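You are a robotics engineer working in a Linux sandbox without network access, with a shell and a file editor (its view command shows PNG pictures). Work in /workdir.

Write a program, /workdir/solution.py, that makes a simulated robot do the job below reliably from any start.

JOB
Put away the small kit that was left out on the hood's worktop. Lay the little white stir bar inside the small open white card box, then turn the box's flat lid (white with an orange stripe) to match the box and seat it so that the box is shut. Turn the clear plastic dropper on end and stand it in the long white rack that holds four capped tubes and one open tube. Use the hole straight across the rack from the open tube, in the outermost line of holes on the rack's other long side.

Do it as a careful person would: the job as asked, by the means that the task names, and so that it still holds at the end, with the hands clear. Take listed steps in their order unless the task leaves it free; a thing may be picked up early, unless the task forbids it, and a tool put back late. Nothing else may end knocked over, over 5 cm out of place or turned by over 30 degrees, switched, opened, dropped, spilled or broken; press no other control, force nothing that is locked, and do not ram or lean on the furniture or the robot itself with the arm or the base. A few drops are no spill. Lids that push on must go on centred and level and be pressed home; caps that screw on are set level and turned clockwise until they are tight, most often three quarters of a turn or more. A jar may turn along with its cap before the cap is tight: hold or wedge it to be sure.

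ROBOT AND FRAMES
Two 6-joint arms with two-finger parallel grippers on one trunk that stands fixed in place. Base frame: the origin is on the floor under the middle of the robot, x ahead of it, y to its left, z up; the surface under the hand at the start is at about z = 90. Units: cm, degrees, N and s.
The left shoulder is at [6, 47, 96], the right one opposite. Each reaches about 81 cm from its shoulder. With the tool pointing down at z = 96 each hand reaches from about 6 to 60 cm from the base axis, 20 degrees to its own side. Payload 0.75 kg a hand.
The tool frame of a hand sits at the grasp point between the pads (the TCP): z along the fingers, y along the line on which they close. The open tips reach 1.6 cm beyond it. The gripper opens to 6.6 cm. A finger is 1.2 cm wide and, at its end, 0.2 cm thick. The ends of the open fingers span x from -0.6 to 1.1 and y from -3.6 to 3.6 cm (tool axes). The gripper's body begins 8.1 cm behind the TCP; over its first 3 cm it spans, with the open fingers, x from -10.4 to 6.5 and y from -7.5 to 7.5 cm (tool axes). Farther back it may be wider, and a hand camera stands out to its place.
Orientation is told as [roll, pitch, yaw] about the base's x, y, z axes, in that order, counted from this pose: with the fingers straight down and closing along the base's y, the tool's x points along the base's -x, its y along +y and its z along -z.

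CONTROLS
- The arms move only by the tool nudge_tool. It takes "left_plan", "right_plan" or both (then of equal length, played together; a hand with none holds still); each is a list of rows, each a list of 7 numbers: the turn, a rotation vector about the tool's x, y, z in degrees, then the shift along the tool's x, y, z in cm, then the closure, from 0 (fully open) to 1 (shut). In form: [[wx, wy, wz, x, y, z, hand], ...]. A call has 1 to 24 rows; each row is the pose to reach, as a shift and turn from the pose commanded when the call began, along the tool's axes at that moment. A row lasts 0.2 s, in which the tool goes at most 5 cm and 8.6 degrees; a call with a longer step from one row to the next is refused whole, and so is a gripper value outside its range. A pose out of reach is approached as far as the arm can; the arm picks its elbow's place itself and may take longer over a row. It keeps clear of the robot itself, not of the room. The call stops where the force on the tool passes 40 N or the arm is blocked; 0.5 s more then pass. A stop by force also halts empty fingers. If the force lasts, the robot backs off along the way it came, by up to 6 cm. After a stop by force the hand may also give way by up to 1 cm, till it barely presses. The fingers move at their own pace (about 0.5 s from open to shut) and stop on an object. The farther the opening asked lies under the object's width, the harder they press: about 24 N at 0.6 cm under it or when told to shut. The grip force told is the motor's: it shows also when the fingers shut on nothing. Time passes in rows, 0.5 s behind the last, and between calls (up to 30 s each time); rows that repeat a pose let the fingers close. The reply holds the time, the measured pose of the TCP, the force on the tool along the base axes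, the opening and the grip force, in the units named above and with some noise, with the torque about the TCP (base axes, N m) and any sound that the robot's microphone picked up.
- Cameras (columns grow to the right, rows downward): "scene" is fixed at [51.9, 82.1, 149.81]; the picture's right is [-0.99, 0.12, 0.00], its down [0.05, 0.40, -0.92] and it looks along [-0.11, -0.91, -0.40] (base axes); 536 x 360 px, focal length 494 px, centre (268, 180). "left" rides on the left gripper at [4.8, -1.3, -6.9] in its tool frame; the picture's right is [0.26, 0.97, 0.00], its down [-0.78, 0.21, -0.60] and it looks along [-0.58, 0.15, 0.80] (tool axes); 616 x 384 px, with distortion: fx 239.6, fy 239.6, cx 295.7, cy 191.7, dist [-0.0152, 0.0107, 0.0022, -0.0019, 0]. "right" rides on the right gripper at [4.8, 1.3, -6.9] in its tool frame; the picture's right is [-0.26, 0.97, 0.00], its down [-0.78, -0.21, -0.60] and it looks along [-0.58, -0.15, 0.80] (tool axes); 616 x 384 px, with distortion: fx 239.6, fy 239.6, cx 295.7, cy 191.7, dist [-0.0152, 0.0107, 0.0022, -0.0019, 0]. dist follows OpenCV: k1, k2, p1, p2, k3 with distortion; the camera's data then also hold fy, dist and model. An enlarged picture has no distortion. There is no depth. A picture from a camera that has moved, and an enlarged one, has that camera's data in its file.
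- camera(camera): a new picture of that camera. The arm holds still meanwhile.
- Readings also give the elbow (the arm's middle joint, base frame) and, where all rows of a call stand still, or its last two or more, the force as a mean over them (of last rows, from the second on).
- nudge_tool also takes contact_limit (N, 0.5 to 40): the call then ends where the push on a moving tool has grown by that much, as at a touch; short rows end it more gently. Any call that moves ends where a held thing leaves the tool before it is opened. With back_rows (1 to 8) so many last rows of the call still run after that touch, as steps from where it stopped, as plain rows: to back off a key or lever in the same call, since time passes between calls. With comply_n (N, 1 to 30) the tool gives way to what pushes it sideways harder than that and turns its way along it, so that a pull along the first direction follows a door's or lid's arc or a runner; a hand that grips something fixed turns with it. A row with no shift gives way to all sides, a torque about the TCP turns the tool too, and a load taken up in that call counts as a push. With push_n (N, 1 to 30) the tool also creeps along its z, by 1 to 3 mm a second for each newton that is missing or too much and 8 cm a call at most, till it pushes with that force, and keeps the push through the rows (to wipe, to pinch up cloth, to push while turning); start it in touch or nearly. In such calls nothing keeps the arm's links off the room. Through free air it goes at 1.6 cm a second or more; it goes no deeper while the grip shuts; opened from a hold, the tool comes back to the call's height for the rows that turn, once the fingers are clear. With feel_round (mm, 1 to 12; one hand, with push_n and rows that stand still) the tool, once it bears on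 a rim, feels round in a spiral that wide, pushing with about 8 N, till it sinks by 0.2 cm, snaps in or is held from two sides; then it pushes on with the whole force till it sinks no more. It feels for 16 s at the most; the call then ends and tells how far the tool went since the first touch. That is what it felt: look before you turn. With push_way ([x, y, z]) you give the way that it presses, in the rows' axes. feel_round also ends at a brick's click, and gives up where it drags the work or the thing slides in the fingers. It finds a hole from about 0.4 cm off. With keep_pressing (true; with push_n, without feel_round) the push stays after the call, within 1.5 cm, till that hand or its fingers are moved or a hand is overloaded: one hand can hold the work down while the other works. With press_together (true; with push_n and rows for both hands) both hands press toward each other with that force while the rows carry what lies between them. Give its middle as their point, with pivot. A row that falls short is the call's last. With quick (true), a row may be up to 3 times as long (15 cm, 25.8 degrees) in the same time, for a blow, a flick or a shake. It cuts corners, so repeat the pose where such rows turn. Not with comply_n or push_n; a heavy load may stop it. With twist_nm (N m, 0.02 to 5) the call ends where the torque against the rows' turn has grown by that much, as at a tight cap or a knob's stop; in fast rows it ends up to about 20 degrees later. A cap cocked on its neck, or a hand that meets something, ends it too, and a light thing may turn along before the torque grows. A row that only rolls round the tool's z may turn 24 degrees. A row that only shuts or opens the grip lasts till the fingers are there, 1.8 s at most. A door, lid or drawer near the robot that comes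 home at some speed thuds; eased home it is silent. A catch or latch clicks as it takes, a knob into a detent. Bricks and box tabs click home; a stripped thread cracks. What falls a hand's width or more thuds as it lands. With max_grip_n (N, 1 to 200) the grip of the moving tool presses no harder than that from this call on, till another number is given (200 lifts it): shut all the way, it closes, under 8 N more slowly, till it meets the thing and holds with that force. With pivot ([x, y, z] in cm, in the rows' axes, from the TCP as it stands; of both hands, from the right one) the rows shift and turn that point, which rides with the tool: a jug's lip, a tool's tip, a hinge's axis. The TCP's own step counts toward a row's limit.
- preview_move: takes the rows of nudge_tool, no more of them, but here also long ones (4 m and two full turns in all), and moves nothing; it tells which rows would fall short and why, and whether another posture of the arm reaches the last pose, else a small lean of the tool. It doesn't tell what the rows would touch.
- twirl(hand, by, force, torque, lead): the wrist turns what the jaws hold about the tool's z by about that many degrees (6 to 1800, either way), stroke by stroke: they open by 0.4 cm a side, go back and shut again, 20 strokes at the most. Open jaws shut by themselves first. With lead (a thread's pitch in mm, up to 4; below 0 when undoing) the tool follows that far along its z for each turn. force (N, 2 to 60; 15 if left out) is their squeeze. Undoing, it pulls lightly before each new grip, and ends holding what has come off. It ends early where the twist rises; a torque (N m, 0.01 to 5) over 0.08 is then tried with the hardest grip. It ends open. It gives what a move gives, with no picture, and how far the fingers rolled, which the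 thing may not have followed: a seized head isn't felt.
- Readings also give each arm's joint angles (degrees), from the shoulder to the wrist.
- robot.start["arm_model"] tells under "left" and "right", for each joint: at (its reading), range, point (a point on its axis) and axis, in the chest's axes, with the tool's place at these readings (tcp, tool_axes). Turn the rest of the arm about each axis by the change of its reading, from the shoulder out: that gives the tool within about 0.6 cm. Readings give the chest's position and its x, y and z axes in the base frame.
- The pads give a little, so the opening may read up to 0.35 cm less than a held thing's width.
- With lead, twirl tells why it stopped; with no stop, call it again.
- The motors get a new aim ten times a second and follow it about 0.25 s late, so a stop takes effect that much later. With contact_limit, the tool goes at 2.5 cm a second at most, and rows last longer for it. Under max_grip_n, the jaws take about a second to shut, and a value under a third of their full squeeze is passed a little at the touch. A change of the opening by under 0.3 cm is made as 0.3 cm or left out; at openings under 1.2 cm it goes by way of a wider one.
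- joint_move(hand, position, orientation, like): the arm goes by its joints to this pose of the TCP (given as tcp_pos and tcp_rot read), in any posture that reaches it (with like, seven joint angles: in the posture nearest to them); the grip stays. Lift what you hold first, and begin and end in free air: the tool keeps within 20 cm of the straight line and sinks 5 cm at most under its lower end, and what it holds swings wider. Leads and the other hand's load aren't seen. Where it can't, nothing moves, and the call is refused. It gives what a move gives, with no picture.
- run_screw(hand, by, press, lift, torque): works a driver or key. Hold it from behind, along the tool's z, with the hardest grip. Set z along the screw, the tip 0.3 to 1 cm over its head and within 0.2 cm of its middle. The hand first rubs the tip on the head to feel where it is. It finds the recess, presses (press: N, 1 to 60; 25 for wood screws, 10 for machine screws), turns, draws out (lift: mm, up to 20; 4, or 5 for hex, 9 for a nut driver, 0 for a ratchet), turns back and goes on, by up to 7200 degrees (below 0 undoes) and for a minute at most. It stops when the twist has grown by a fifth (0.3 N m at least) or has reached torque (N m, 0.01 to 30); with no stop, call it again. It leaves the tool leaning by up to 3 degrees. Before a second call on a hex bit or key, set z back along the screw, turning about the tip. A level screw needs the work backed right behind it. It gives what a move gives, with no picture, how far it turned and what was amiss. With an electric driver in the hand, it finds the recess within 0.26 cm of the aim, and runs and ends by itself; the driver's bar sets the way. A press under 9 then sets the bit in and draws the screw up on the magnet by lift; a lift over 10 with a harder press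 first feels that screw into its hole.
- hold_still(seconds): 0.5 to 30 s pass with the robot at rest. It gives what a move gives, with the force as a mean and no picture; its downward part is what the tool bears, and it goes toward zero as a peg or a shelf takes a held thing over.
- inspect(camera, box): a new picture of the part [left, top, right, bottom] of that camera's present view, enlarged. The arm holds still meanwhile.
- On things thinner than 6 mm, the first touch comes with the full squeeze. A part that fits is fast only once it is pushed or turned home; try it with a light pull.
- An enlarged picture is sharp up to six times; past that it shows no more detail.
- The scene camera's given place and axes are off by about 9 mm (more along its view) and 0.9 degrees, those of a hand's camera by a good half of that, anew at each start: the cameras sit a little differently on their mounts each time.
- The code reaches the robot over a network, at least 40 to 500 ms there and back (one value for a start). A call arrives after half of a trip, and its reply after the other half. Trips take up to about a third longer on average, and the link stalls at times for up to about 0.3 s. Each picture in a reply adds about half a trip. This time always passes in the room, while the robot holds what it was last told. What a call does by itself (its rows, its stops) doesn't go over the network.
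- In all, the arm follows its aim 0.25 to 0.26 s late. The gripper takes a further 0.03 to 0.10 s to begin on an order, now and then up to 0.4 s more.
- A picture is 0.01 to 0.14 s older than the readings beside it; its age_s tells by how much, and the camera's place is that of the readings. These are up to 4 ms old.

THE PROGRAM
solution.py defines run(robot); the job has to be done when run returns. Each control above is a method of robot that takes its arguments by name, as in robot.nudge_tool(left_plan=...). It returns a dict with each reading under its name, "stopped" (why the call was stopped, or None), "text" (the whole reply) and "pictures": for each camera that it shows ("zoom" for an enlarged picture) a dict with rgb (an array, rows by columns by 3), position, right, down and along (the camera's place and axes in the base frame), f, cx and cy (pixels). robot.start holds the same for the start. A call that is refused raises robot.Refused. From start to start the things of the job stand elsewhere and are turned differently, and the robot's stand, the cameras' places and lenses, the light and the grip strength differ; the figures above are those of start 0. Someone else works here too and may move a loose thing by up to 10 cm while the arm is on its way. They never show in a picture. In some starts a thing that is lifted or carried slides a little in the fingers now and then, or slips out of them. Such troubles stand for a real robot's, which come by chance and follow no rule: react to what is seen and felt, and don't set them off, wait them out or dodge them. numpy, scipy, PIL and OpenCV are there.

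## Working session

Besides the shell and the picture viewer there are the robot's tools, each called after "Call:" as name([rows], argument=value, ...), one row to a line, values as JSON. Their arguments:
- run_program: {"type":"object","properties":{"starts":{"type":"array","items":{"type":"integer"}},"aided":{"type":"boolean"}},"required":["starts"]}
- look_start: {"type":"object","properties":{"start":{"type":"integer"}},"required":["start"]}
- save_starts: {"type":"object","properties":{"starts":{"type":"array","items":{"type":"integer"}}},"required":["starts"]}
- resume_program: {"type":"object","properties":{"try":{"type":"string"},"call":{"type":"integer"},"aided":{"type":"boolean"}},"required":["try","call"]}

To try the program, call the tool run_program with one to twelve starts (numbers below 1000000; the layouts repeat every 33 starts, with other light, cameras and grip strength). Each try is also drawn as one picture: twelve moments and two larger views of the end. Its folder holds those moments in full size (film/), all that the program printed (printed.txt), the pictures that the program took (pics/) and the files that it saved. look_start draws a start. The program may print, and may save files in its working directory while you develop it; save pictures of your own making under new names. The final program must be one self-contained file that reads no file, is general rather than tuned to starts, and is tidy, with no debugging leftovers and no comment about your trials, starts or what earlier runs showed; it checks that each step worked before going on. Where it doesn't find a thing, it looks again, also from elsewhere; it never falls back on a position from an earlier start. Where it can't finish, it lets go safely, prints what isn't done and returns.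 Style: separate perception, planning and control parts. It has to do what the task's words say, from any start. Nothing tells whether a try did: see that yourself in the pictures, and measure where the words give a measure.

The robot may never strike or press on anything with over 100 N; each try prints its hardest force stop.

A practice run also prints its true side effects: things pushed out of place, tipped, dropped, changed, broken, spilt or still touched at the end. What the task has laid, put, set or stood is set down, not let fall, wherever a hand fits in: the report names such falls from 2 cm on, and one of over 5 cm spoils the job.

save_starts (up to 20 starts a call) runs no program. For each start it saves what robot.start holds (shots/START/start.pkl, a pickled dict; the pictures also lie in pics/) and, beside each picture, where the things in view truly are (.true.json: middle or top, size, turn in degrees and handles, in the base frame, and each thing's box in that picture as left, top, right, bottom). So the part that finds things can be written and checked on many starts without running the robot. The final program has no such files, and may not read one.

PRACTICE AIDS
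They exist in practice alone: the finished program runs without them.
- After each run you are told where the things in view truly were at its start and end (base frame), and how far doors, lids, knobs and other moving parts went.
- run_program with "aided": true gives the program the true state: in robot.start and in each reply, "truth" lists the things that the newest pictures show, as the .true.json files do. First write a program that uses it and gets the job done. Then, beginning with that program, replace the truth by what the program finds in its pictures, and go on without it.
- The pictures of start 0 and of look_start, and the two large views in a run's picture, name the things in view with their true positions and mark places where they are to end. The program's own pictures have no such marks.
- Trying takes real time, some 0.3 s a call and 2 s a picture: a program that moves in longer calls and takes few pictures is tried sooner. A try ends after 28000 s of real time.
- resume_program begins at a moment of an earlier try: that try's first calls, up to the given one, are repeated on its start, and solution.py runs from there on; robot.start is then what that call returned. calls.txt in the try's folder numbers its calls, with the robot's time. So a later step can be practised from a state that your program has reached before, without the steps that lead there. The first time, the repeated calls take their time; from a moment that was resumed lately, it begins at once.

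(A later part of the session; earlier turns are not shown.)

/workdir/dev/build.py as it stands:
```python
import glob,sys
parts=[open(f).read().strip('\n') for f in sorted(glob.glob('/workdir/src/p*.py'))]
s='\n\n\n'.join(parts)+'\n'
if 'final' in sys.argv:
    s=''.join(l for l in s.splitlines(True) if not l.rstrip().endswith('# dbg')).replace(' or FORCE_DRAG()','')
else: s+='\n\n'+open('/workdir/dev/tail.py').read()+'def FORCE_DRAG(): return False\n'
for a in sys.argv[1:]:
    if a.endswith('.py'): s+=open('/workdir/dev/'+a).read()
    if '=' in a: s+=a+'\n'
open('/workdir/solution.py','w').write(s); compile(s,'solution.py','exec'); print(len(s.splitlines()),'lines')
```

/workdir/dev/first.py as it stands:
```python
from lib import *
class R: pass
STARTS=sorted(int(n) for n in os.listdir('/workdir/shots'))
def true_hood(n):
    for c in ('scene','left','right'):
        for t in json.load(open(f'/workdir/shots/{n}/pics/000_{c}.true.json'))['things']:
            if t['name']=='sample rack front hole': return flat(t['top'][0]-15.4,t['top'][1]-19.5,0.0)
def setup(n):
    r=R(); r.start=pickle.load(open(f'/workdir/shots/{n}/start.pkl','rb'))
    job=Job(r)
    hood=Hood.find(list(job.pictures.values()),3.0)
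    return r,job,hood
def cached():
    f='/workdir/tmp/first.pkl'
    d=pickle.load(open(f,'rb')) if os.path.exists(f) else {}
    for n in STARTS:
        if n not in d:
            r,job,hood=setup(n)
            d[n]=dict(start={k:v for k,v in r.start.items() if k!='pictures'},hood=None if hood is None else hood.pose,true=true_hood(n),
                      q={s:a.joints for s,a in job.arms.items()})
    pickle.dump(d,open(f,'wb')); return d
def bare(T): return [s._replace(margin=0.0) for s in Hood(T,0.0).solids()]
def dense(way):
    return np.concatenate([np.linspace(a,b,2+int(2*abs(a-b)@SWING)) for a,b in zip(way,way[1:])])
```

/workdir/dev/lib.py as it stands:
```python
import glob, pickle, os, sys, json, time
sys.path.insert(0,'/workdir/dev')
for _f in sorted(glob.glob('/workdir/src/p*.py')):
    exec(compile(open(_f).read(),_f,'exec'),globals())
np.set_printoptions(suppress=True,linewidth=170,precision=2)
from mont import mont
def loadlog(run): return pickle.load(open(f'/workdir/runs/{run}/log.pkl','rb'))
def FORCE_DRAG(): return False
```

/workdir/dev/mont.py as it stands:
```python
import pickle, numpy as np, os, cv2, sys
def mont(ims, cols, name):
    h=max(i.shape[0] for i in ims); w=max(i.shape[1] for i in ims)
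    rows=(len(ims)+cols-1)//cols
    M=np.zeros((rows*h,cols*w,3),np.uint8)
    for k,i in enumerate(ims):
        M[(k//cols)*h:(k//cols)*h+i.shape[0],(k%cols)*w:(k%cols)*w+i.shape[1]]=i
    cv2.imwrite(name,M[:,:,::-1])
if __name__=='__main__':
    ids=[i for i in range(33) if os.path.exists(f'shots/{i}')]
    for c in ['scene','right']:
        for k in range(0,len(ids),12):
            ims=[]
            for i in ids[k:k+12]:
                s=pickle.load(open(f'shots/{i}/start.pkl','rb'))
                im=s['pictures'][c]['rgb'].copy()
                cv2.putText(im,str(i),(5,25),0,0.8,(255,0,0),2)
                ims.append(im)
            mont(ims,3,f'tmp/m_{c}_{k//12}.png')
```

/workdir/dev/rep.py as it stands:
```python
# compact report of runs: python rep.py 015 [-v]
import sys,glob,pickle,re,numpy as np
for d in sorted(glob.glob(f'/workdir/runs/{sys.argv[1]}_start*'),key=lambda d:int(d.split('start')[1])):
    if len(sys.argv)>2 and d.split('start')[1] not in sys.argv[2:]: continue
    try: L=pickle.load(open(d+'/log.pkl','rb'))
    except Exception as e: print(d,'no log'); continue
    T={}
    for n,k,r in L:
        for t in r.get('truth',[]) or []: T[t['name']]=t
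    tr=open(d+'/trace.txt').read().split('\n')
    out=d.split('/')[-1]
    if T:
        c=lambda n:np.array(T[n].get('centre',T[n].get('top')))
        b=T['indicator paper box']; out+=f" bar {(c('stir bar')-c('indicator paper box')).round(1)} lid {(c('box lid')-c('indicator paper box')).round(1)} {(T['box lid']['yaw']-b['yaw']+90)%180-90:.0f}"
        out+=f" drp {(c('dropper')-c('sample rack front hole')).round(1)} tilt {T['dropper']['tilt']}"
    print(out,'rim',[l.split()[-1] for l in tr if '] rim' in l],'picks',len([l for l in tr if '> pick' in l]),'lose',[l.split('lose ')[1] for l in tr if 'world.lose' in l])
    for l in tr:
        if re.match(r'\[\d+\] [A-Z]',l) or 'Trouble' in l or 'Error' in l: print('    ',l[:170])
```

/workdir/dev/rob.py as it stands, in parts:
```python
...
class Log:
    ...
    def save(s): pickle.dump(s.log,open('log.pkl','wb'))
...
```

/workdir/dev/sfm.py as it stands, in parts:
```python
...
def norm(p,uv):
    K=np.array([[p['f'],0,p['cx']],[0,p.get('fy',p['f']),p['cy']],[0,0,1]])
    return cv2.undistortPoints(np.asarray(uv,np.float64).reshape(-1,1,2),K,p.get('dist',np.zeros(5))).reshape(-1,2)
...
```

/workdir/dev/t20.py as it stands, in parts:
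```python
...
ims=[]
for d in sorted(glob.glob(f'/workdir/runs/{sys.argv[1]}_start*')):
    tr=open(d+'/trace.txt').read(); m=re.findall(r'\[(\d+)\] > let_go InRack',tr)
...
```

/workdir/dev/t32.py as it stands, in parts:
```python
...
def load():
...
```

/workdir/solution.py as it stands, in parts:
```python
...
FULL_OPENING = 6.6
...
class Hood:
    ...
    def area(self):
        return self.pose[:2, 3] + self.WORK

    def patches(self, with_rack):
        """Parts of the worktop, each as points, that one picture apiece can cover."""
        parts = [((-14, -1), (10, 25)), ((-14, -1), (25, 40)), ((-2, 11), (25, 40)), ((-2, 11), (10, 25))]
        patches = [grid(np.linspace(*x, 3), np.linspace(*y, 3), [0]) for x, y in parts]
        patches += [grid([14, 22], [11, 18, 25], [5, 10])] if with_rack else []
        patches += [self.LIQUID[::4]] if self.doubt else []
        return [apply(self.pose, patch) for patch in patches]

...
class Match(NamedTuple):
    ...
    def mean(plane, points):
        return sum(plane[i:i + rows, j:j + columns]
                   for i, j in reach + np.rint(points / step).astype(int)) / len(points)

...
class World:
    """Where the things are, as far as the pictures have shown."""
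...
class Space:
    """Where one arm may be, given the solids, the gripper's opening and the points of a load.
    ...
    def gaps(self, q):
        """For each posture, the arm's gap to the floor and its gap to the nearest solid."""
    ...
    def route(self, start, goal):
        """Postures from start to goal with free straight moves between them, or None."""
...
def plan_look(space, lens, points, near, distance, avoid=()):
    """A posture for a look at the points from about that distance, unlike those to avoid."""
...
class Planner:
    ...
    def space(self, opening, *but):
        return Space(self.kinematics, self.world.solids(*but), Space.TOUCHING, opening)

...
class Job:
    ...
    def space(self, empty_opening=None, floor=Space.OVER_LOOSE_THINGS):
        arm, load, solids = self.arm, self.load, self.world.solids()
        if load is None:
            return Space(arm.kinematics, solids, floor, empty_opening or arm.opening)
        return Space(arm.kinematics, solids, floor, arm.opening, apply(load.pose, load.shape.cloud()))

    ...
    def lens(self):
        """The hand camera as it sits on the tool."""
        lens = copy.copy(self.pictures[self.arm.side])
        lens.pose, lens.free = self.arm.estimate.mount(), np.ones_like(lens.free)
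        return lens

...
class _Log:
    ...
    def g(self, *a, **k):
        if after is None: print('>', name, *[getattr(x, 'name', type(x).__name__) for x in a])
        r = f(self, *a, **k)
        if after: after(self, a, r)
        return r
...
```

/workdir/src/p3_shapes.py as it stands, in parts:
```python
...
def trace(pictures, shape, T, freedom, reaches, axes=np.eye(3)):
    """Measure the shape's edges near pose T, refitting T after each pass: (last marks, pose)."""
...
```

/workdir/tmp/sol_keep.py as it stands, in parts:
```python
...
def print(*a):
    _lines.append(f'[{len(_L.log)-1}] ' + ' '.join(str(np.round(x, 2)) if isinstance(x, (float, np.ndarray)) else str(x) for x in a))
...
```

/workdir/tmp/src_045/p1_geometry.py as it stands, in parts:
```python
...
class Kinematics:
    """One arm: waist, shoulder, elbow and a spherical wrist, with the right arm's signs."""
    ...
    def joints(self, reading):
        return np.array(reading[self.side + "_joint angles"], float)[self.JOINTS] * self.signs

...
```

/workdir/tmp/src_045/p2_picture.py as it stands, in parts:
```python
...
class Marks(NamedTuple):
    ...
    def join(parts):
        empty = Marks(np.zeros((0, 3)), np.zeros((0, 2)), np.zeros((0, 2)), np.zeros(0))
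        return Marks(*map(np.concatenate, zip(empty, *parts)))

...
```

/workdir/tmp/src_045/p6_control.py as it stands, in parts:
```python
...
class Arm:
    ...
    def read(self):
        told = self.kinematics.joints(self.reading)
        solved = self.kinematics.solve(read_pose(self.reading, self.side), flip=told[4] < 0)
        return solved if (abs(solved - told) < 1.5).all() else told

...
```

```bash
cd /workdir; python dev/rep.py 049; cat > /tmp/t.py <<'EOF'
from lib import *
L=loadlog('049_start88'); k=Kinematics(L[0][2],'right')
tr=open('/workdir/runs/049_start88/trace.txt').read().split('\n')
print('\n'.join(l for l in tr[-45:] if 'observe' not in l))
for i,(n,a,r) in enumerate(L):
    if i>186 and n=='nudge_tool': print(i,np.array(r['right_tcp_pos']),k.joints(r),np.array(r['right_force']),round(np.linalg.norm(r['right_force'])))
EOF
dev/x /tmp/t.py
```

```text
049_start30 bar [ 0.2  0.  -0.4] lid [0.  0.  1.6] 0 drp [-0.5  0.5  7.8] tilt 86 rim [] picks 4 lose []
049_start84 bar [ 0.   0.  -0.5] lid [0.  0.  1.5] 0 drp [-0.5  0.8  7.7] tilt 90 rim [] picks 4 lose ['lid']
     [118] Trying again: a move was cut short (stopped in row 1 (right hand): the held thing left the tool; the commanded pose is now the measured one).
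049_start88 bar [-0.3 -0.1 -0.4] lid [0.  0.  1.6] 0 drp [-0.4  0.7  7.8] tilt 85 rim [] picks 4 lose []
[128] > study box
[128] travel 2
[134] travel 2
[151] touch 0.15 [-0.13 -0.02 -0.15 -0.44  0.28 -0.17]
[152] width 4.14
[154] held [ 0.09 -0.01  0.09 -0.51  0.45  0.02] [14.89 13.9  13.8  13.91 13.93]
[154] > set_down OnBox bool
[154] travel 4
[157] held [-0.01  0.    0.   -0.39  0.15 -0.2 ] [15.07 12.16 12.16 14.1  14.09]
[159] travel low
[161] held [ 0.01  0.    0.   -0.33 -0.23 -0.2 ] [15.53 13.74 14.51 14.51 14.44]
[166] above [-0.07 -0.01 -0.38 -0.05  0.1   0.02]
[170] touch -0.03 [-0.1  -0.03  0.03 -0.09  0.76  0.2 ]
[170] > press_home ndarray
[170] pressed [-0.1  -0.03  0.   -0.09  0.76  0.2 ] True
[171] > let_go OnBox ndarray
[173]   world.put lid [39.   -8.36 92.7 ] 111.73
[174] > pick dropper InRack
[175] travel 3
[179] travel 2
[190] touch 0.15 [-0.07 -0.11 -0.15 -0.48  0.15 -0.02]
[191] width 0.64
[193] held [ 0.    0.    0.   -0.    0.    0.08] [0.49 0.48]
[193] > set_down InRack
[193] travel 2
[197] travel low
[217] above [ 0.    0.01 -0.87 -0.22  0.05  0.24]
[222] touch 0.11 [-0.39 -0.32 -0.11 -0.57  1.53 -0.46]
[224] nestled [-0.04  0.16 -0.3   0.35 -0.03  0.41]
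[227] > let_go InRack ndarray
[231] travel 2
[233] travel 2
[235] standing 0.46868867 [-0.5  0.5] [0.68 6.15]
[235] > fold
[235] travel 4

187 [47.76  2.45 92.13] [ 46.5  47.   47.6  12.6  59.6 159.3] [2.7 1.7 6.4] 7
188 [47.8   2.52 91.69] [ 46.5  47.3  47.8  12.7  59.1 159.1] [1.8 3.1 6.5] 7
189 [47.86  2.56 91.42] [ 46.5  47.2  48.7  12.9  57.9 159. ] [18.4 17.4  8.2] 27
190 [47.88  2.57 91.43] [ 46.4  47.1  49.   13.2  57.6 158.7] [ 9.8 10.6 13.1] 19
191 [47.81  2.67 91.42] [ 46.5  47.1  49.1  13.2  57.4 158.6] [ 8.6  8.4 11.3] 16
192 [47.69  2.48 93.77] [ 46.5  47.3  43.8  12.3  63.7 159.9] [-5.9 -6.5 -8.7] 12
194 [ 53.11   1.12 100.94] [ 48.1  41.6  45.8 -10.7  52.2  70.4] [25.7 27.7  5.6] 38
195 [ 54.78   0.58 105.78] [ 48.9  38.6  46.8 -21.9  47.   25.1] [17.3 18.3  2.8] 25
198 [ 60.62  -2.87 106.05] [ 41.7  43.3  38.2 -13.4  47.1  13.9] [-16.7 -14.9  -3.7] 23
200 [ 60.77  -2.97 105.38] [ 41.7  43.1  40.  -14.4  45.6  15.1] [24.5 22.3  7.5] 34
201 [ 60.61  -2.82 105.3 ] [ 41.7  43.2  39.9 -13.5  45.7  14.5] [-2.7 -1.8  1.3] 3
202 [ 60.72  -2.94 105.1 ] [ 41.7  43.4  39.7 -14.1  46.1  14.9] [-23.4 -22.1  -8.4] 33
203 [ 60.7   -2.87 105.04] [ 41.7  43.3  40.1 -13.9  45.5  14.6] [22.2 20.5  4.1] 30
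204 [ 60.67  -2.84 104.92] [ 41.7  43.2  40.4 -13.8  45.3  14.6] [23.1 20.4  7.5] 32
205 [ 60.76  -2.98 103.5 ] [ 41.7  43.   43.6 -15.2  42.7  16.4] [25.8 23.3  6.3] 35
206 [ 60.75  -2.98 103.51] [ 41.7  42.9  43.6 -15.2  42.7  16.4] [23.9 21.7  5.6] 33
207 [ 60.74  -2.97 103.51] [ 41.7  42.9  43.8 -15.2  42.6  16.4] [24.4 21.5  6.1] 33
208 [ 60.71  -2.92 103.03] [ 41.7  42.7  45.  -15.3  41.4  16.8] [28.  25.7  4.7] 38
209 [ 60.71  -2.98 103.01] [ 41.7  42.7  44.9 -15.5  41.8  16.8] [-6.5 -7.5 -7.1] 12
210 [ 60.71  -2.99 103.07] [ 41.7  42.7  44.8 -15.5  41.8  16.8] [-7.6 -7.7 -6.2] 12
211 [ 60.82  -3.21 101.64] [ 41.7  42.4  48.3 -17.6  38.8  19.2] [27.8 23.9  3.9] 37
212 [ 60.71  -3.08 101.65] [ 41.8  42.5  48.1 -17.1  38.9  18.7] [-15.1 -13.8  -3.4] 21
213 [ 60.71  -3.06 101.68] [ 41.8  42.5  48.  -17.1  38.9  18.7] [-16.6 -16.4  -4.9] 24
214 [ 60.74  -3.06 101.73] [ 41.8  42.5  47.9 -17.1  39.   18.7] [-19.2 -19.   -6.1] 28
215 [ 60.74  -2.97 100.26] [ 41.8  42.6  50.9 -18.2  35.7  20.3] [3.8 4.3 7.7] 10
216 [ 60.74  -2.96 100.21] [ 41.8  42.6  50.9 -18.2  35.7  20.3] [-3.5 -1.2  2.2] 4
217 [ 60.79  -3.13 100.03] [ 41.8  42.6  51.1 -18.8  35.9  21.1] [3.9 4.3 5.8] 8
218 [60.77 -3.06 99.76] [ 41.8  42.6  51.7 -18.8  34.9  20.8] [4.6 5.1 7.7] 10
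219 [60.8  -3.03 99.59] [ 41.8  42.7  51.8 -19.   34.7  20.9] [4.5 3.6 7.9] 10
220 [60.83 -3.02 99.39] [ 41.7  42.9  52.  -19.1  34.4  21. ] [3.4 4.  7.2] 9
221 [60.94 -3.02 99.28] [ 41.7  42.9  52.4 -19.9  33.6  21.9] [9.1 9.3 8.8] 16
222 [61.02 -2.95 99.25] [ 41.8  42.8  53.  -20.8  32.4  22.5] [18.3 17.3 11.8] 28
223 [60.84 -3.09 99.78] [ 41.8  43.   50.8 -18.9  35.9  20.9] [-10.4  -9.9  -7.6] 16
224 [60.42 -2.87 99.57] [ 42.4  42.8  51.4 -20.2  36.1  22.3] [23.6 19.9  0.3] 31
225 [60.33 -2.77 99.41] [ 42.4  42.5  52.4 -20.1  35.   22.3] [25.4 24.2  1.5] 35
226 [60.32 -2.71 99.48] [ 42.4  42.5  52.3 -19.9  34.9  22.3] [-12.4 -10.9  -0.1] 17
227 [60.41 -2.72 99.5 ] [ 42.4  42.5  52.5 -20.6  34.4  22.8] [2.8 2.3 5. ] 6
228 [60.42 -2.74 99.42] [ 42.4  42.5  52.6 -20.7  34.4  22.8] [1.6 0.7 4.1] 4
229 [60.36 -2.71 99.29] [ 42.4  42.6  52.7 -20.4  34.3  22.9] [3.4 4.  5. ] 7
230 [ 56.74  -4.69 102.15] [ 43.6  31.9  66.1 -23.9  32.6  27.1] [20.  18.9  1.6] 28
231 [ 56.73  -4.71 102.18] [ 43.6  31.8  66.  -24.   32.8  27.1] [-4.1 -4.4 -2.6] 7
232 [55.24 -3.17 99.37] [ 55.4  47.9  47.4 -60.7  64.   79.7] [-16.  -26.3  -2.7] 31
234 [ 57.06  -5.43 101.29] [40.6 36.6 53.9 -6.3 48.4 11.2] [18.4 17.   1.1] 25
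236 [ 22.82 -23.93 111.67] [ 49.8 -10.8  91.4   6.  103.3  18.3] [ 8.2 11.1  7.3] 16
237 [ 12.35 -39.63 112.2 ] [ 41.3 -47.1 114.9   4.2 112.8  11.9] [5.1 6.7 8.5] 12
```

```bash
cd /workdir; cat > /tmp/t.py <<'EOF'
from lib import *
rows=[]
for d in sorted(glob.glob('/workdir/runs/0[34]*_start*')):
    if not os.path.exists(d+'/log.pkl') or int(d.split('/')[-1][:3])<36: continue
    L=pickle.load(open(d+'/log.pkl','rb')); N=pickle.load(open(d+'/notes.pkl','rb'))
    if not N: continue
    s=N[-1]['side']; k=Kinematics(L[0][2],s)
    F=[(np.linalg.norm(r[s+'_force']),k.joints(r)[2]-k.crank,i) for i,(n,a,r) in enumerate(L) if n=='nudge_tool']
    F=np.array(F); m=F[np.argmax(F[:,0])]
    fr=np.percentile(F[:,0]*np.sin(np.radians(F[:,1])),95)
    print(d.split('/')[-1],int(d.split('start')[1])%33,m.round(),'minbend',F[:,1].min().round(),'fric',round(fr,1),'n>33',(F[:,0]>33).sum(),'stops',sum('force' in str(r.get('stopped')) for n,a,r in L[1:]))
EOF
time dev/x /tmp/t.py
```

```text
036_start19 19 [30. 47. 57.] minbend 35.0 fric 20.7 n>33 0 stops 0
036_start32 32 [29. 37. 59.] minbend 37.0 fric 18.7 n>33 0 stops 0
036_start37 4 [32. 35. 24.] minbend 31.0 fric 18.3 n>33 0 stops 0
037_start21 21 [34. 25. 49.] minbend 25.0 fric 20.2 n>33 2 stops 0
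037_start26 26 [36. 35. 40.] minbend 31.0 fric 22.1 n>33 4 stops 0
037_start32 32 [30. 36. 59.] minbend 36.0 fric 18.3 n>33 0 stops 0
037_start37 4 [ 35.  39. 164.] minbend 31.0 fric 20.6 n>33 1 stops 0
038_start27 27 [ 33.  30. 230.] minbend 30.0 fric 19.2 n>33 0 stops 0
038_start34 1 [31. 35. 33.] minbend 33.0 fric 20.2 n>33 0 stops 0
038_start37 4 [ 35.  32. 125.] minbend 13.0 fric 19.7 n>33 2 stops 0
038_start38 5 [ 37.  30. 173.] minbend 24.0 fric 20.6 n>33 3 stops 0
038_start40 7 [33. 41. 97.] minbend 34.0 fric 20.6 n>33 0 stops 0
038_start44 11 [ 28.  39. 140.] minbend 32.0 fric 19.8 n>33 0 stops 0
038_start58 25 [ 34.  39. 113.] minbend 31.0 fric 20.7 n>33 1 stops 0
038_start6 6 [ 31.  36. 171.] minbend 27.0 fric 19.1 n>33 0 stops 0
039_start33 0 [31. 38. 99.] minbend 34.0 fric 19.8 n>33 0 stops 0
039_start35 2 [29. 43. 24.] minbend 29.0 fric 19.8 n>33 0 stops 0
039_start36 3 [29. 43. 83.] minbend 31.0 fric 18.5 n>33 0 stops 0
039_start37 4 [ 36.  32. 175.] minbend 30.0 fric 20.2 n>33 1 stops 0
039_start39 6 [ 29.  42. 218.] minbend 33.0 fric 18.8 n>33 0 stops 0
039_start42 9 [32. 31. 64.] minbend 26.0 fric 19.2 n>33 0 stops 0
039_start45 12 [ 33.  37. 179.] minbend 35.0 fric 19.7 n>33 1 stops 0
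039_start47 14 [ 31.  36. 136.] minbend 26.0 fric 18.9 n>33 0 stops 0
040_start35 2 [30. 42. 24.] minbend 29.0 fric 20.5 n>33 0 stops 0
040_start45 12 [34. 37. 90.] minbend 32.0 fric 19.9 n>33 1 stops 0
040_start48 15 [38. 31. 27.] minbend 25.0 fric 21.5 n>33 4 stops 0
040_start49 16 [ 32.  39. 153.] minbend 28.0 fric 19.1 n>33 0 stops 0
040_start50 17 [ 28.  44. 179.] minbend 33.0 fric 17.8 n>33 0 stops 0
040_start51 18 [ 38.  27. 182.] minbend 27.0 fric 20.2 n>33 3 stops 0
040_start52 19 [33. 38. 92.] minbend 36.0 fric 20.5 n>33 0 stops 0
040_start53 20 [ 32.  39. 146.] minbend 33.0 fric 20.2 n>33 0 stops 0
040_start54 21 [34. 34. 96.] minbend 27.0 fric 19.9 n>33 5 stops 0
040_start55 22 [ 39.  27. 154.] minbend 22.0 fric 21.5 n>33 9 stops 0
040_start56 23 [ 27.  46. 169.] minbend 29.0 fric 18.6 n>33 0 stops 0
040_start59 26 [ 36.  31. 168.] minbend 29.0 fric 21.3 n>33 1 stops 0
041_start50 17 [32. 32. 99.] minbend 32.0 fric 19.3 n>33 0 stops 0
041_start51 18 [34. 33. 75.] minbend 24.0 fric 20.0 n>33 3 stops 0
041_start52 19 [ 30.  46. 248.] minbend 39.0 fric 21.3 n>33 0 stops 0
041_start55 22 [31. 35. 43.] minbend 24.0 fric 21.5 n>33 0 stops 1
041_start56 23 [ 27.  49. 142.] minbend 30.0 fric 19.5 n>33 0 stops 0
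041_start59 26 [34. 39. 73.] minbend 25.0 fric 22.4 n>33 2 stops 0
042_start51 18 [ 36.  34. 176.] minbend 27.0 fric 20.1 n>33 12 stops 0
042_start55 22 [ 39.  31. 314.] minbend 27.0 fric 21.9 n>33 22 stops 0
042_start62 29 [ 35.  35. 286.] minbend 28.0 fric 19.7 n>33 2 stops 0
043_start63 30 [35. 36. 90.] minbend 33.0 fric 20.3 n>33 2 stops 0
043_start64 31 [ 33.  34. 292.] minbend 30.0 fric 18.5 n>33 1 stops 0
043_start65 32 [ 28.  43. 230.] minbend 28.0 fric 18.3 n>33 0 stops 0
043_start66 0 [ 30.  39. 113.] minbend 30.0 fric 19.4 n>33 0 stops 0
043_start67 1 [31. 36. 32.] minbend 36.0 fric 19.9 n>33 0 stops 0
043_start68 2 [26. 41. 86.] minbend 36.0 fric 18.8 n>33 0 stops 0
043_start69 3 [ 29.  39. 107.] minbend 32.0 fric 18.3 n>33 0 stops 0
043_start70 4 [31. 38. 95.] minbend 31.0 fric 19.0 n>33 0 stops 0
043_start71 5 [ 35.  29. 147.] minbend 29.0 fric 21.4 n>33 7 stops 0
043_start72 6 [ 31.  38. 182.] minbend 34.0 fric 19.6 n>33 0 stops 0
043_start73 7 [30. 38. 21.] minbend 34.0 fric 20.3 n>33 0 stops 0
043_start74 8 [34. 38. 69.] minbend 30.0 fric 20.8 n>33 8 stops 0
044_start75 9 [ 33.  35. 284.] minbend 31.0 fric 19.1 n>33 0 stops 0
044_start76 10 [ 32.  36. 274.] minbend 30.0 fric 18.8 n>33 0 stops 0
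044_start77 11 [ 31.  35. 199.] minbend 33.0 fric 20.7 n>33 0 stops 0
044_start78 12 [ 34.  34. 258.] minbend 28.0 fric 20.7 n>33 4 stops 0
044_start79 13 [ 31.  38. 145.] minbend 36.0 fric 19.0 n>33 0 stops 0
044_start80 14 [ 31.  34. 282.] minbend 31.0 fric 18.1 n>33 0 stops 0
049_start30 30 [34. 36. 91.] minbend 30.0 fric 21.0 n>33 2 stops 0
049_start84 18 [ 38.  28. 183.] minbend 25.0 fric 19.5 n>33 12 stops 0
049_start88 22 [ 38.  34. 208.] minbend 23.0 fric 21.7 n>33 15 stops 0
real	0m7.694s
user	0m3.811s
sys	0m2.759s
```

```bash
cd /workdir; python dev/build.py final; cp -r src tmp/src_050; cp solution.py tmp/solution_050.py; awk 'length>110' solution.py | head
cat > /tmp/t2.py <<'EOF'
from first import *
for n in STARTS:
    r,job,hood=setup(n); true=true_hood(n)
    if true is None: continue
    side='left' if hood.area()[:,1].mean()>25 else 'right'
    job.arm=job.arms[side]; job.world=World(job.arm.estimate,hood)
    pts=hood.patches(True)[0]
    try:
        q=plan_look(job.space(FULL_OPENING),job.lens(),pts,job.arm.joints,24.0,[])
        way=job.space().route(job.arm.joints,q)
        tr=Space(job.arm.kinematics,bare(true),2.0,6.6); g=None if way is None else tr.gaps(dense(way))[:,1]
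        print(n,side,None if way is None else (len(way),round(g[0],1),round(g.min(),1)),flush=True)
    except Trouble as t: print(n,'TROUBLE',t,flush=True)
EOF
nohup dev/x /tmp/t2.py > /tmp/t2.out 2>&1 &
```

```text
2479 lines
```

Call:
run_program(starts=[93,94], aided=false)

```text
start 93: the program ran to its end; ended at 426 s after 230 calls; force stops 0; side effects: none; picture: runs/050_start93/film.png
truly, at the start (base frame, cm): stir bar middle [43.8, -12.0, 90.5], turned 153.0 degrees; indicator paper box middle [40.7, -3.6, 91.3], turned -143.0 degrees; dropper middle [53.2, -7.9, 90.7], turned 76.0 degrees; sample rack front hole top [65.2, -6.5, 90.5], turned -92.0 degrees; funnel clamp middle [43.7, -67.1, 111.0], turned -131.0 degrees; funnel adaptor middle [46.2, -64.3, 107.9], turned -131.0 degrees; stand clamp thumb screw middle [50.7, -64.2, 111.0], turned to 0.0 degrees (shut 0.0, open 720.0); spare hose middle [38.1, -81.2, 89.1]; filter flask middle [46.9, -63.6, 99.6], turned -131.0 degrees; pliers middle [42.4, -89.0, 90.7], turned 178.0 degrees; retort stand middle [47.9, -61.5, 121.0], turned -90.0 degrees; pliers handle middle [41.3, -91.7, 90.6], turned to 0.0 degrees (shut 0.0, open 24.0); box lid middle [43.0, 5.0, 90.1], turned -90.0 degrees; white wipe middle [44.2, -98.6, 90.1], its own corners [[38.6, -95.9, 90.1], [38.9, -95.9, 90.2], [49.8, -96.2, 90.2], [49.5, -96.2, 90.1]], 55% lying open; spout cap middle [56.5, -96.4, 103.2], turned -172.0 degrees; wash bottle middle [56.4, -95.7, 95.6], turned -172.0 degrees
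truly, at the end (base frame, cm): indicator paper box middle [40.8, -3.5, 91.3], turned -143.0 degrees; dropper middle [64.6, -5.8, 98.3], turned -109.0 degrees; sample rack front hole top [65.1, -6.4, 90.5], turned -92.0 degrees; stir knob middle [37.9, -31.0, 96.6], turned to 90.0 degrees (shut 0.0, open 270.0); heat knob middle [37.9, -21.5, 96.6], turned to 0.0 degrees (shut 0.0, open 270.0); hotplate power switch middle [44.9, -34.2, 92.9], turned to 11.0 degrees (shut -11.0, open 11.0); large flask middle [49.8, -26.0, 110.1], turned -104.0 degrees; thermometer middle [49.8, -26.4, 116.6], turned -135.0 degrees; funnel adaptor middle [46.2, -64.3, 107.9], turned -131.0 degrees; stand clamp jaw middle [47.7, -62.4, 110.9], turned to 0.3 degrees (shut 0.0, open 55.0); hotplate stirrer middle [46.3, -26.2, 115.0], turned -90.0 degrees; filter flask middle [46.9, -63.6, 99.6], turned -131.0 degrees; retort stand middle [47.9, -61.5, 121.0], turned -90.0 degrees
truly, parts that move: stand clamp thumb screw turns from 0 (shut) to 720 (open) degrees: 0 at the start, 0 to 0 on the way, 0 at the end; pliers handle turns from 0 (shut) to 24 (open) degrees: 0 at the start, 0 to 0 on the way, 0 at the end; stir knob turns from 0 (shut) to 270 (open) degrees: 90 at the start, 90 to 90 on the way, 90 at the end; heat knob turns from 0 (shut) to 270 (open) degrees: 0 at the start, 0 to 0 on the way, 0 at the end; hotplate power switch turns from -11 (shut) to 11 (open) degrees: 11 at the start, 11 to 11 on the way, 11 at the end; stand clamp jaw turns from 0 (shut) to 55 (open) degrees: 0.3 at the start, 0.3 to 0.3 on the way, 0.3 at the end

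start 94: the program ran to its end; ended at 415 s after 224 calls; force stops 0; side effects: none; picture: runs/050_start94/film.png
truly, at the start (base frame, cm): stir bar middle [32.7, -19.3, 90.5], turned 4.0 degrees; indicator paper box middle [39.9, -20.1, 91.3], turned 75.0 degrees; dropper middle [50.1, -19.1, 90.7], turned -95.0 degrees; sample rack front hole top [60.2, -16.5, 90.5], turned -92.0 degrees; large flask middle [45.0, -36.0, 110.1], turned -105.0 degrees; thermometer middle [44.8, -36.4, 116.6], turned -135.0 degrees; heat knob middle [32.9, -31.5, 96.6], turned to 0.0 degrees (shut 0.0, open 270.0); hotplate stirrer middle [41.3, -36.2, 115.0], turned -90.0 degrees; stir knob middle [32.9, -41.0, 96.6], turned to 90.0 degrees (shut 0.0, open 270.0); small beaker middle [60.0, 41.0, 93.6], turned -125.0 degrees; teaspoon middle [58.5, 60.5, 90.7], turned -84.0 degrees; battery balance tare key middle [65.1, 49.0, 93.6], slid to -0.0 (shut 0.0, open 0.2); box lid middle [38.0, -5.0, 90.1], turned -90.0 degrees; tube cap middle [65.7, -24.3, 99.9], turned -115.0 degrees; tube cap middle [65.8, -22.4, 99.9], turned -70.0 degrees; tube cap middle [65.8, -20.5, 99.9], turned -105.0 degrees
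truly, at the end (base frame, cm): indicator paper box middle [40.0, -20.1, 91.3], turned 75.0 degrees; dropper middle [59.6, -15.7, 98.2], turned -99.0 degrees; sample rack front hole top [60.3, -16.4, 90.5], turned -92.0 degrees; stir knob middle [32.9, -41.0, 96.6], turned to 90.0 degrees (shut 0.0, open 270.0); heat knob middle [32.9, -31.5, 96.6], turned to 0.0 degrees (shut 0.0, open 270.0); large flask middle [45.0, -36.0, 110.1], turned -105.0 degrees; thermometer middle [44.8, -36.4, 116.6], turned -135.0 degrees; hotplate power switch middle [39.9, -44.3, 92.9], turned to 11.0 degrees (shut -11.0, open 11.0); hotplate stirrer middle [41.3, -36.2, 115.0], turned -90.0 degrees; box lid middle [40.0, -20.1, 92.9], turned -105.0 degrees; funnel adaptor middle [41.2, -74.3, 107.9], turned -131.0 degrees; filter funnel middle [41.5, -73.8, 118.7], turned -104.0 degrees; funnel clamp middle [38.7, -77.1, 111.0], turned -131.0 degrees; filter flask middle [41.9, -73.6, 99.6], turned -131.0 degrees; retort stand middle [42.9, -71.5, 121.0], turned -90.0 degrees
truly, parts that move: heat knob turns from 0 (shut) to 270 (open) degrees: 0 at the start, 0 to 0 on the way, 0 at the end; stir knob turns from 0 (shut) to 270 (open) degrees: 90 at the start, 90 to 90 on the way, 90 at the end; battery balance tare key slides from 0 (shut) to 2 (open) mm: -0 at the start, -0 to -0 on the way, -0 at the end; hotplate power switch turns from -11 (shut) to 11 (open) degrees: 11 at the start, 11 to 11 on the way, 11 at the end
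Trying again: the dropper does not stand upright in its hole.
```

```bash
cd /workdir; cat /tmp/t2.out | awk '{print}' | grep -v "(.*, [0-9]*\.[0-9], [0-9]*\.[0-9])" ; wc -l /tmp/t2.out; python -c "
from PIL import Image; import glob
for f in sorted(glob.glob('runs/050_start94/film/*'))[-2:]: print(f,Image.open(f).size)"; ls runs/050_start94/pics | grep png | tr '\n' ' '; cat runs/050_start94/pics/000_scene.json
cat > dev/sheet.py <<'EOF'
# contact sheet of end states: python dev/sheet.py RUN [starts...]
import sys,glob,json,re,numpy as np,cv2
from PIL import Image
rows=[]
ds=sorted(glob.glob(f'/workdir/runs/{sys.argv[1]}_start*'),key=lambda d:int(d.split('start')[1]))
for d in ds:
    n=d.split('start')[1]
    if len(sys.argv)>2 and n not in sys.argv[2:]: continue
    P=sorted(glob.glob(d+'/pics/*.png')); rd=lambda f:np.array(Image.open(f).convert('RGB'))
    hand=[f for f in P if 'zoom' not in f and 'scene' not in f]
    fs=lambda im:cv2.resize(im,(320,200),interpolation=cv2.INTER_AREA)
    end=rd(sorted(glob.glob(d+'/film/*'))[-1])
    row=[fs(end),fs(rd(hand[-2])),fs(rd(hand[-1]))]
    cv2.putText(row[0],n,(4,22),0,0.8,(255,255,0),2)
    rows.append(np.hstack(row))
while len(rows)%2: rows.append(0*rows[0])
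Image.fromarray(np.vstack([np.hstack(rows[i:i+2]) for i in range(0,len(rows),2)])).save('/tmp/sheet.png')
EOF
python dev/sheet.py 045
```

```text
0 right (3, np.float64(8.0), np.float64(6.3))
1 right (3, np.float64(8.5), np.float64(7.2))
2 right (2, np.float64(11.1), np.float64(7.5))
3 right (3, np.float64(4.4), np.float64(4.4))
4 right (2, np.float64(15.3), np.float64(5.7))
5 right (3, np.float64(1.7), np.float64(1.6))
6 right (2, np.float64(15.0), np.float64(5.1))
7 right (3, np.float64(8.1), np.float64(5.0))
8 right (3, np.float64(10.1), np.float64(7.7))
9 right (2, np.float64(8.8), np.float64(4.3))
10 right (3, np.float64(1.7), np.float64(1.6))
11 right (2, np.float64(12.2), np.float64(6.7))
12 right (2, np.float64(8.7), np.float64(6.5))
13 right (2, np.float64(12.7), np.float64(6.5))
14 right (6, np.float64(1.0), np.float64(1.0))
15 right (2, np.float64(12.1), np.float64(6.2))
16 right (2, np.float64(14.8), np.float64(5.5))
17 right (3, np.float64(4.8), np.float64(4.8))
18 right (7, np.float64(0.2), np.float64(0.2))
19 right (3, np.float64(8.1), np.float64(5.7))
20 right (2, np.float64(14.0), np.float64(5.0))
21 right (2, np.float64(15.4), np.float64(5.7))
22 right (2, np.float64(8.2), np.float64(5.6))
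23 right (2, np.float64(8.1), np.float64(3.8))
24 right (2, np.float64(14.1), np.float64(6.3))
25 right (2, np.float64(11.0), np.float64(3.5))
26 right (2, np.float64(14.0), np.float64(5.9))
27 right (2, np.float64(8.5), np.float64(5.7))
29 right (2, np.float64(14.7), np.float64(6.1))
30 right (3, np.float64(-1.1), np.float64(-1.1))
31 right (2, np.float64(10.4), np.float64(5.9))
32 left (2, np.float64(11.3), np.float64(7.1))
84 right (5, np.float64(0.3), np.float64(0.2))
1000 right (2, np.float64(8.3), np.float64(6.1))
1001 right (3, np.float64(5.5), np.float64(5.5))
1002 right (2, np.float64(14.9), np.float64(10.4))
1003 right (2, np.float64(12.0), np.float64(7.3))
1004 right (2, np.float64(9.3), np.float64(6.5))
1005 right (2, np.float64(11.6), np.float64(8.3))
1006 right (3, np.float64(8.0), np.float64(4.8))
1007 right (3, np.float64(5.1), np.float64(4.7))
1008 right (3, np.float64(8.9), np.float64(8.8))
1009 right (2, np.float64(14.0), np.float64(4.9))
1010 right (2, np.float64(14.0), np.float64(6.0))
1011 right (2, np.float64(15.5), np.float64(4.1))
1012 right (3, np.float64(8.4), np.float64(6.3))
1013 right (3, np.float64(7.9), np.float64(6.4))
1014 right (3, np.float64(8.1), np.float64(4.7))
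1015 right (2, np.float64(11.9), np.float64(7.2))
1016 right (3, np.float64(8.3), np.float64(4.8))
1017 right (2, np.float64(8.9), np.float64(6.7))
1019 right (3, np.float64(8.5), np.float64(4.7))
1020 right (2, np.float64(11.6), np.float64(4.3))
1021 right (2, np.float64(10.4), np.float64(6.2))
1022 left (2, np.float64(8.8), np.float64(8.8))
1023 right (3, np.float64(8.5), np.float64(6.6))
1024 right (3, np.float64(9.3), np.float64(6.1))
1025 right (3, np.float64(-0.2), np.float64(-0.2))
1026 right (3, np.float64(5.6), np.float64(5.6))
1027 right (2, np.float64(15.5), np.float64(8.0))
1028 right (2, np.float64(8.9), np.float64(5.9))
1029 right (3, np.float64(0.5), np.float64(0.5))
1031 right (3, np.float64(6.3), np.float64(6.3))
1032 right (2, np.float64(10.8), np.float64(5.1))
1033 right (3, np.float64(8.4), np.float64(6.3))
1034 right (3, np.float64(4.4), np.float64(4.4))
1035 right (2, np.float64(14.7), np.float64(7.8))
1036 right (2, np.float64(12.6), np.float64(4.1))
1037 right (2, np.float64(8.1), np.float64(6.9))
1038 right (3, np.float64(4.9), np.float64(4.0))
1039 right (3, np.float64(8.1), np.float64(4.3))
1040 right (2, np.float64(11.6), np.float64(4.3))
72 /tmp/t2.out
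runs/050_start94/film/10_363s.png (640, 400)
runs/050_start94/film/11_415s.png (640, 400)
000_left.png 000_right.png 000_scene.png 006_right.png 010_right.png 016_right.png 019_right.png 025_right.png 028_right.png 031_right.png 032_zoom.png 038_right.png 039_zoom.png 043_right.png 045_zoom.png 049_right.png 050_zoom.png 052_right.png 053_zoom.png 058_right.png 059_zoom.png 060_right.png 061_zoom.png 064_right.png 065_zoom.png 080_right.png 081_zoom.png 083_right.png 084_zoom.png 102_right.png 103_zoom.png 104_right.png 105_zoom.png 108_right.png 109_zoom.png 110_right.png 112_right.png 113_zoom.png 116_right.png 117_zoom.png 130_right.png 133_right.png 134_right.png 135_zoom.png 138_right.png 139_right.png 140_zoom.png 154_right.png 158_right.png 172_right.png 175_right.png 176_zoom.png 179_right.png 212_right.png 214_right.png 219_right.png 221_right.png 253_right.png 254_zoom.png 256_right.png 259_right.png {"position": [74.55, 45.28, 176.02], "right": [-0.8273, 0.5617, 0.0], "down": [0.3966, 0.5841, -0.7082], "along": [-0.3978, -0.5859, -0.7061], "f": 494.5, "cx": 268.0, "cy": 180.0, "age_s": 0.036}
```

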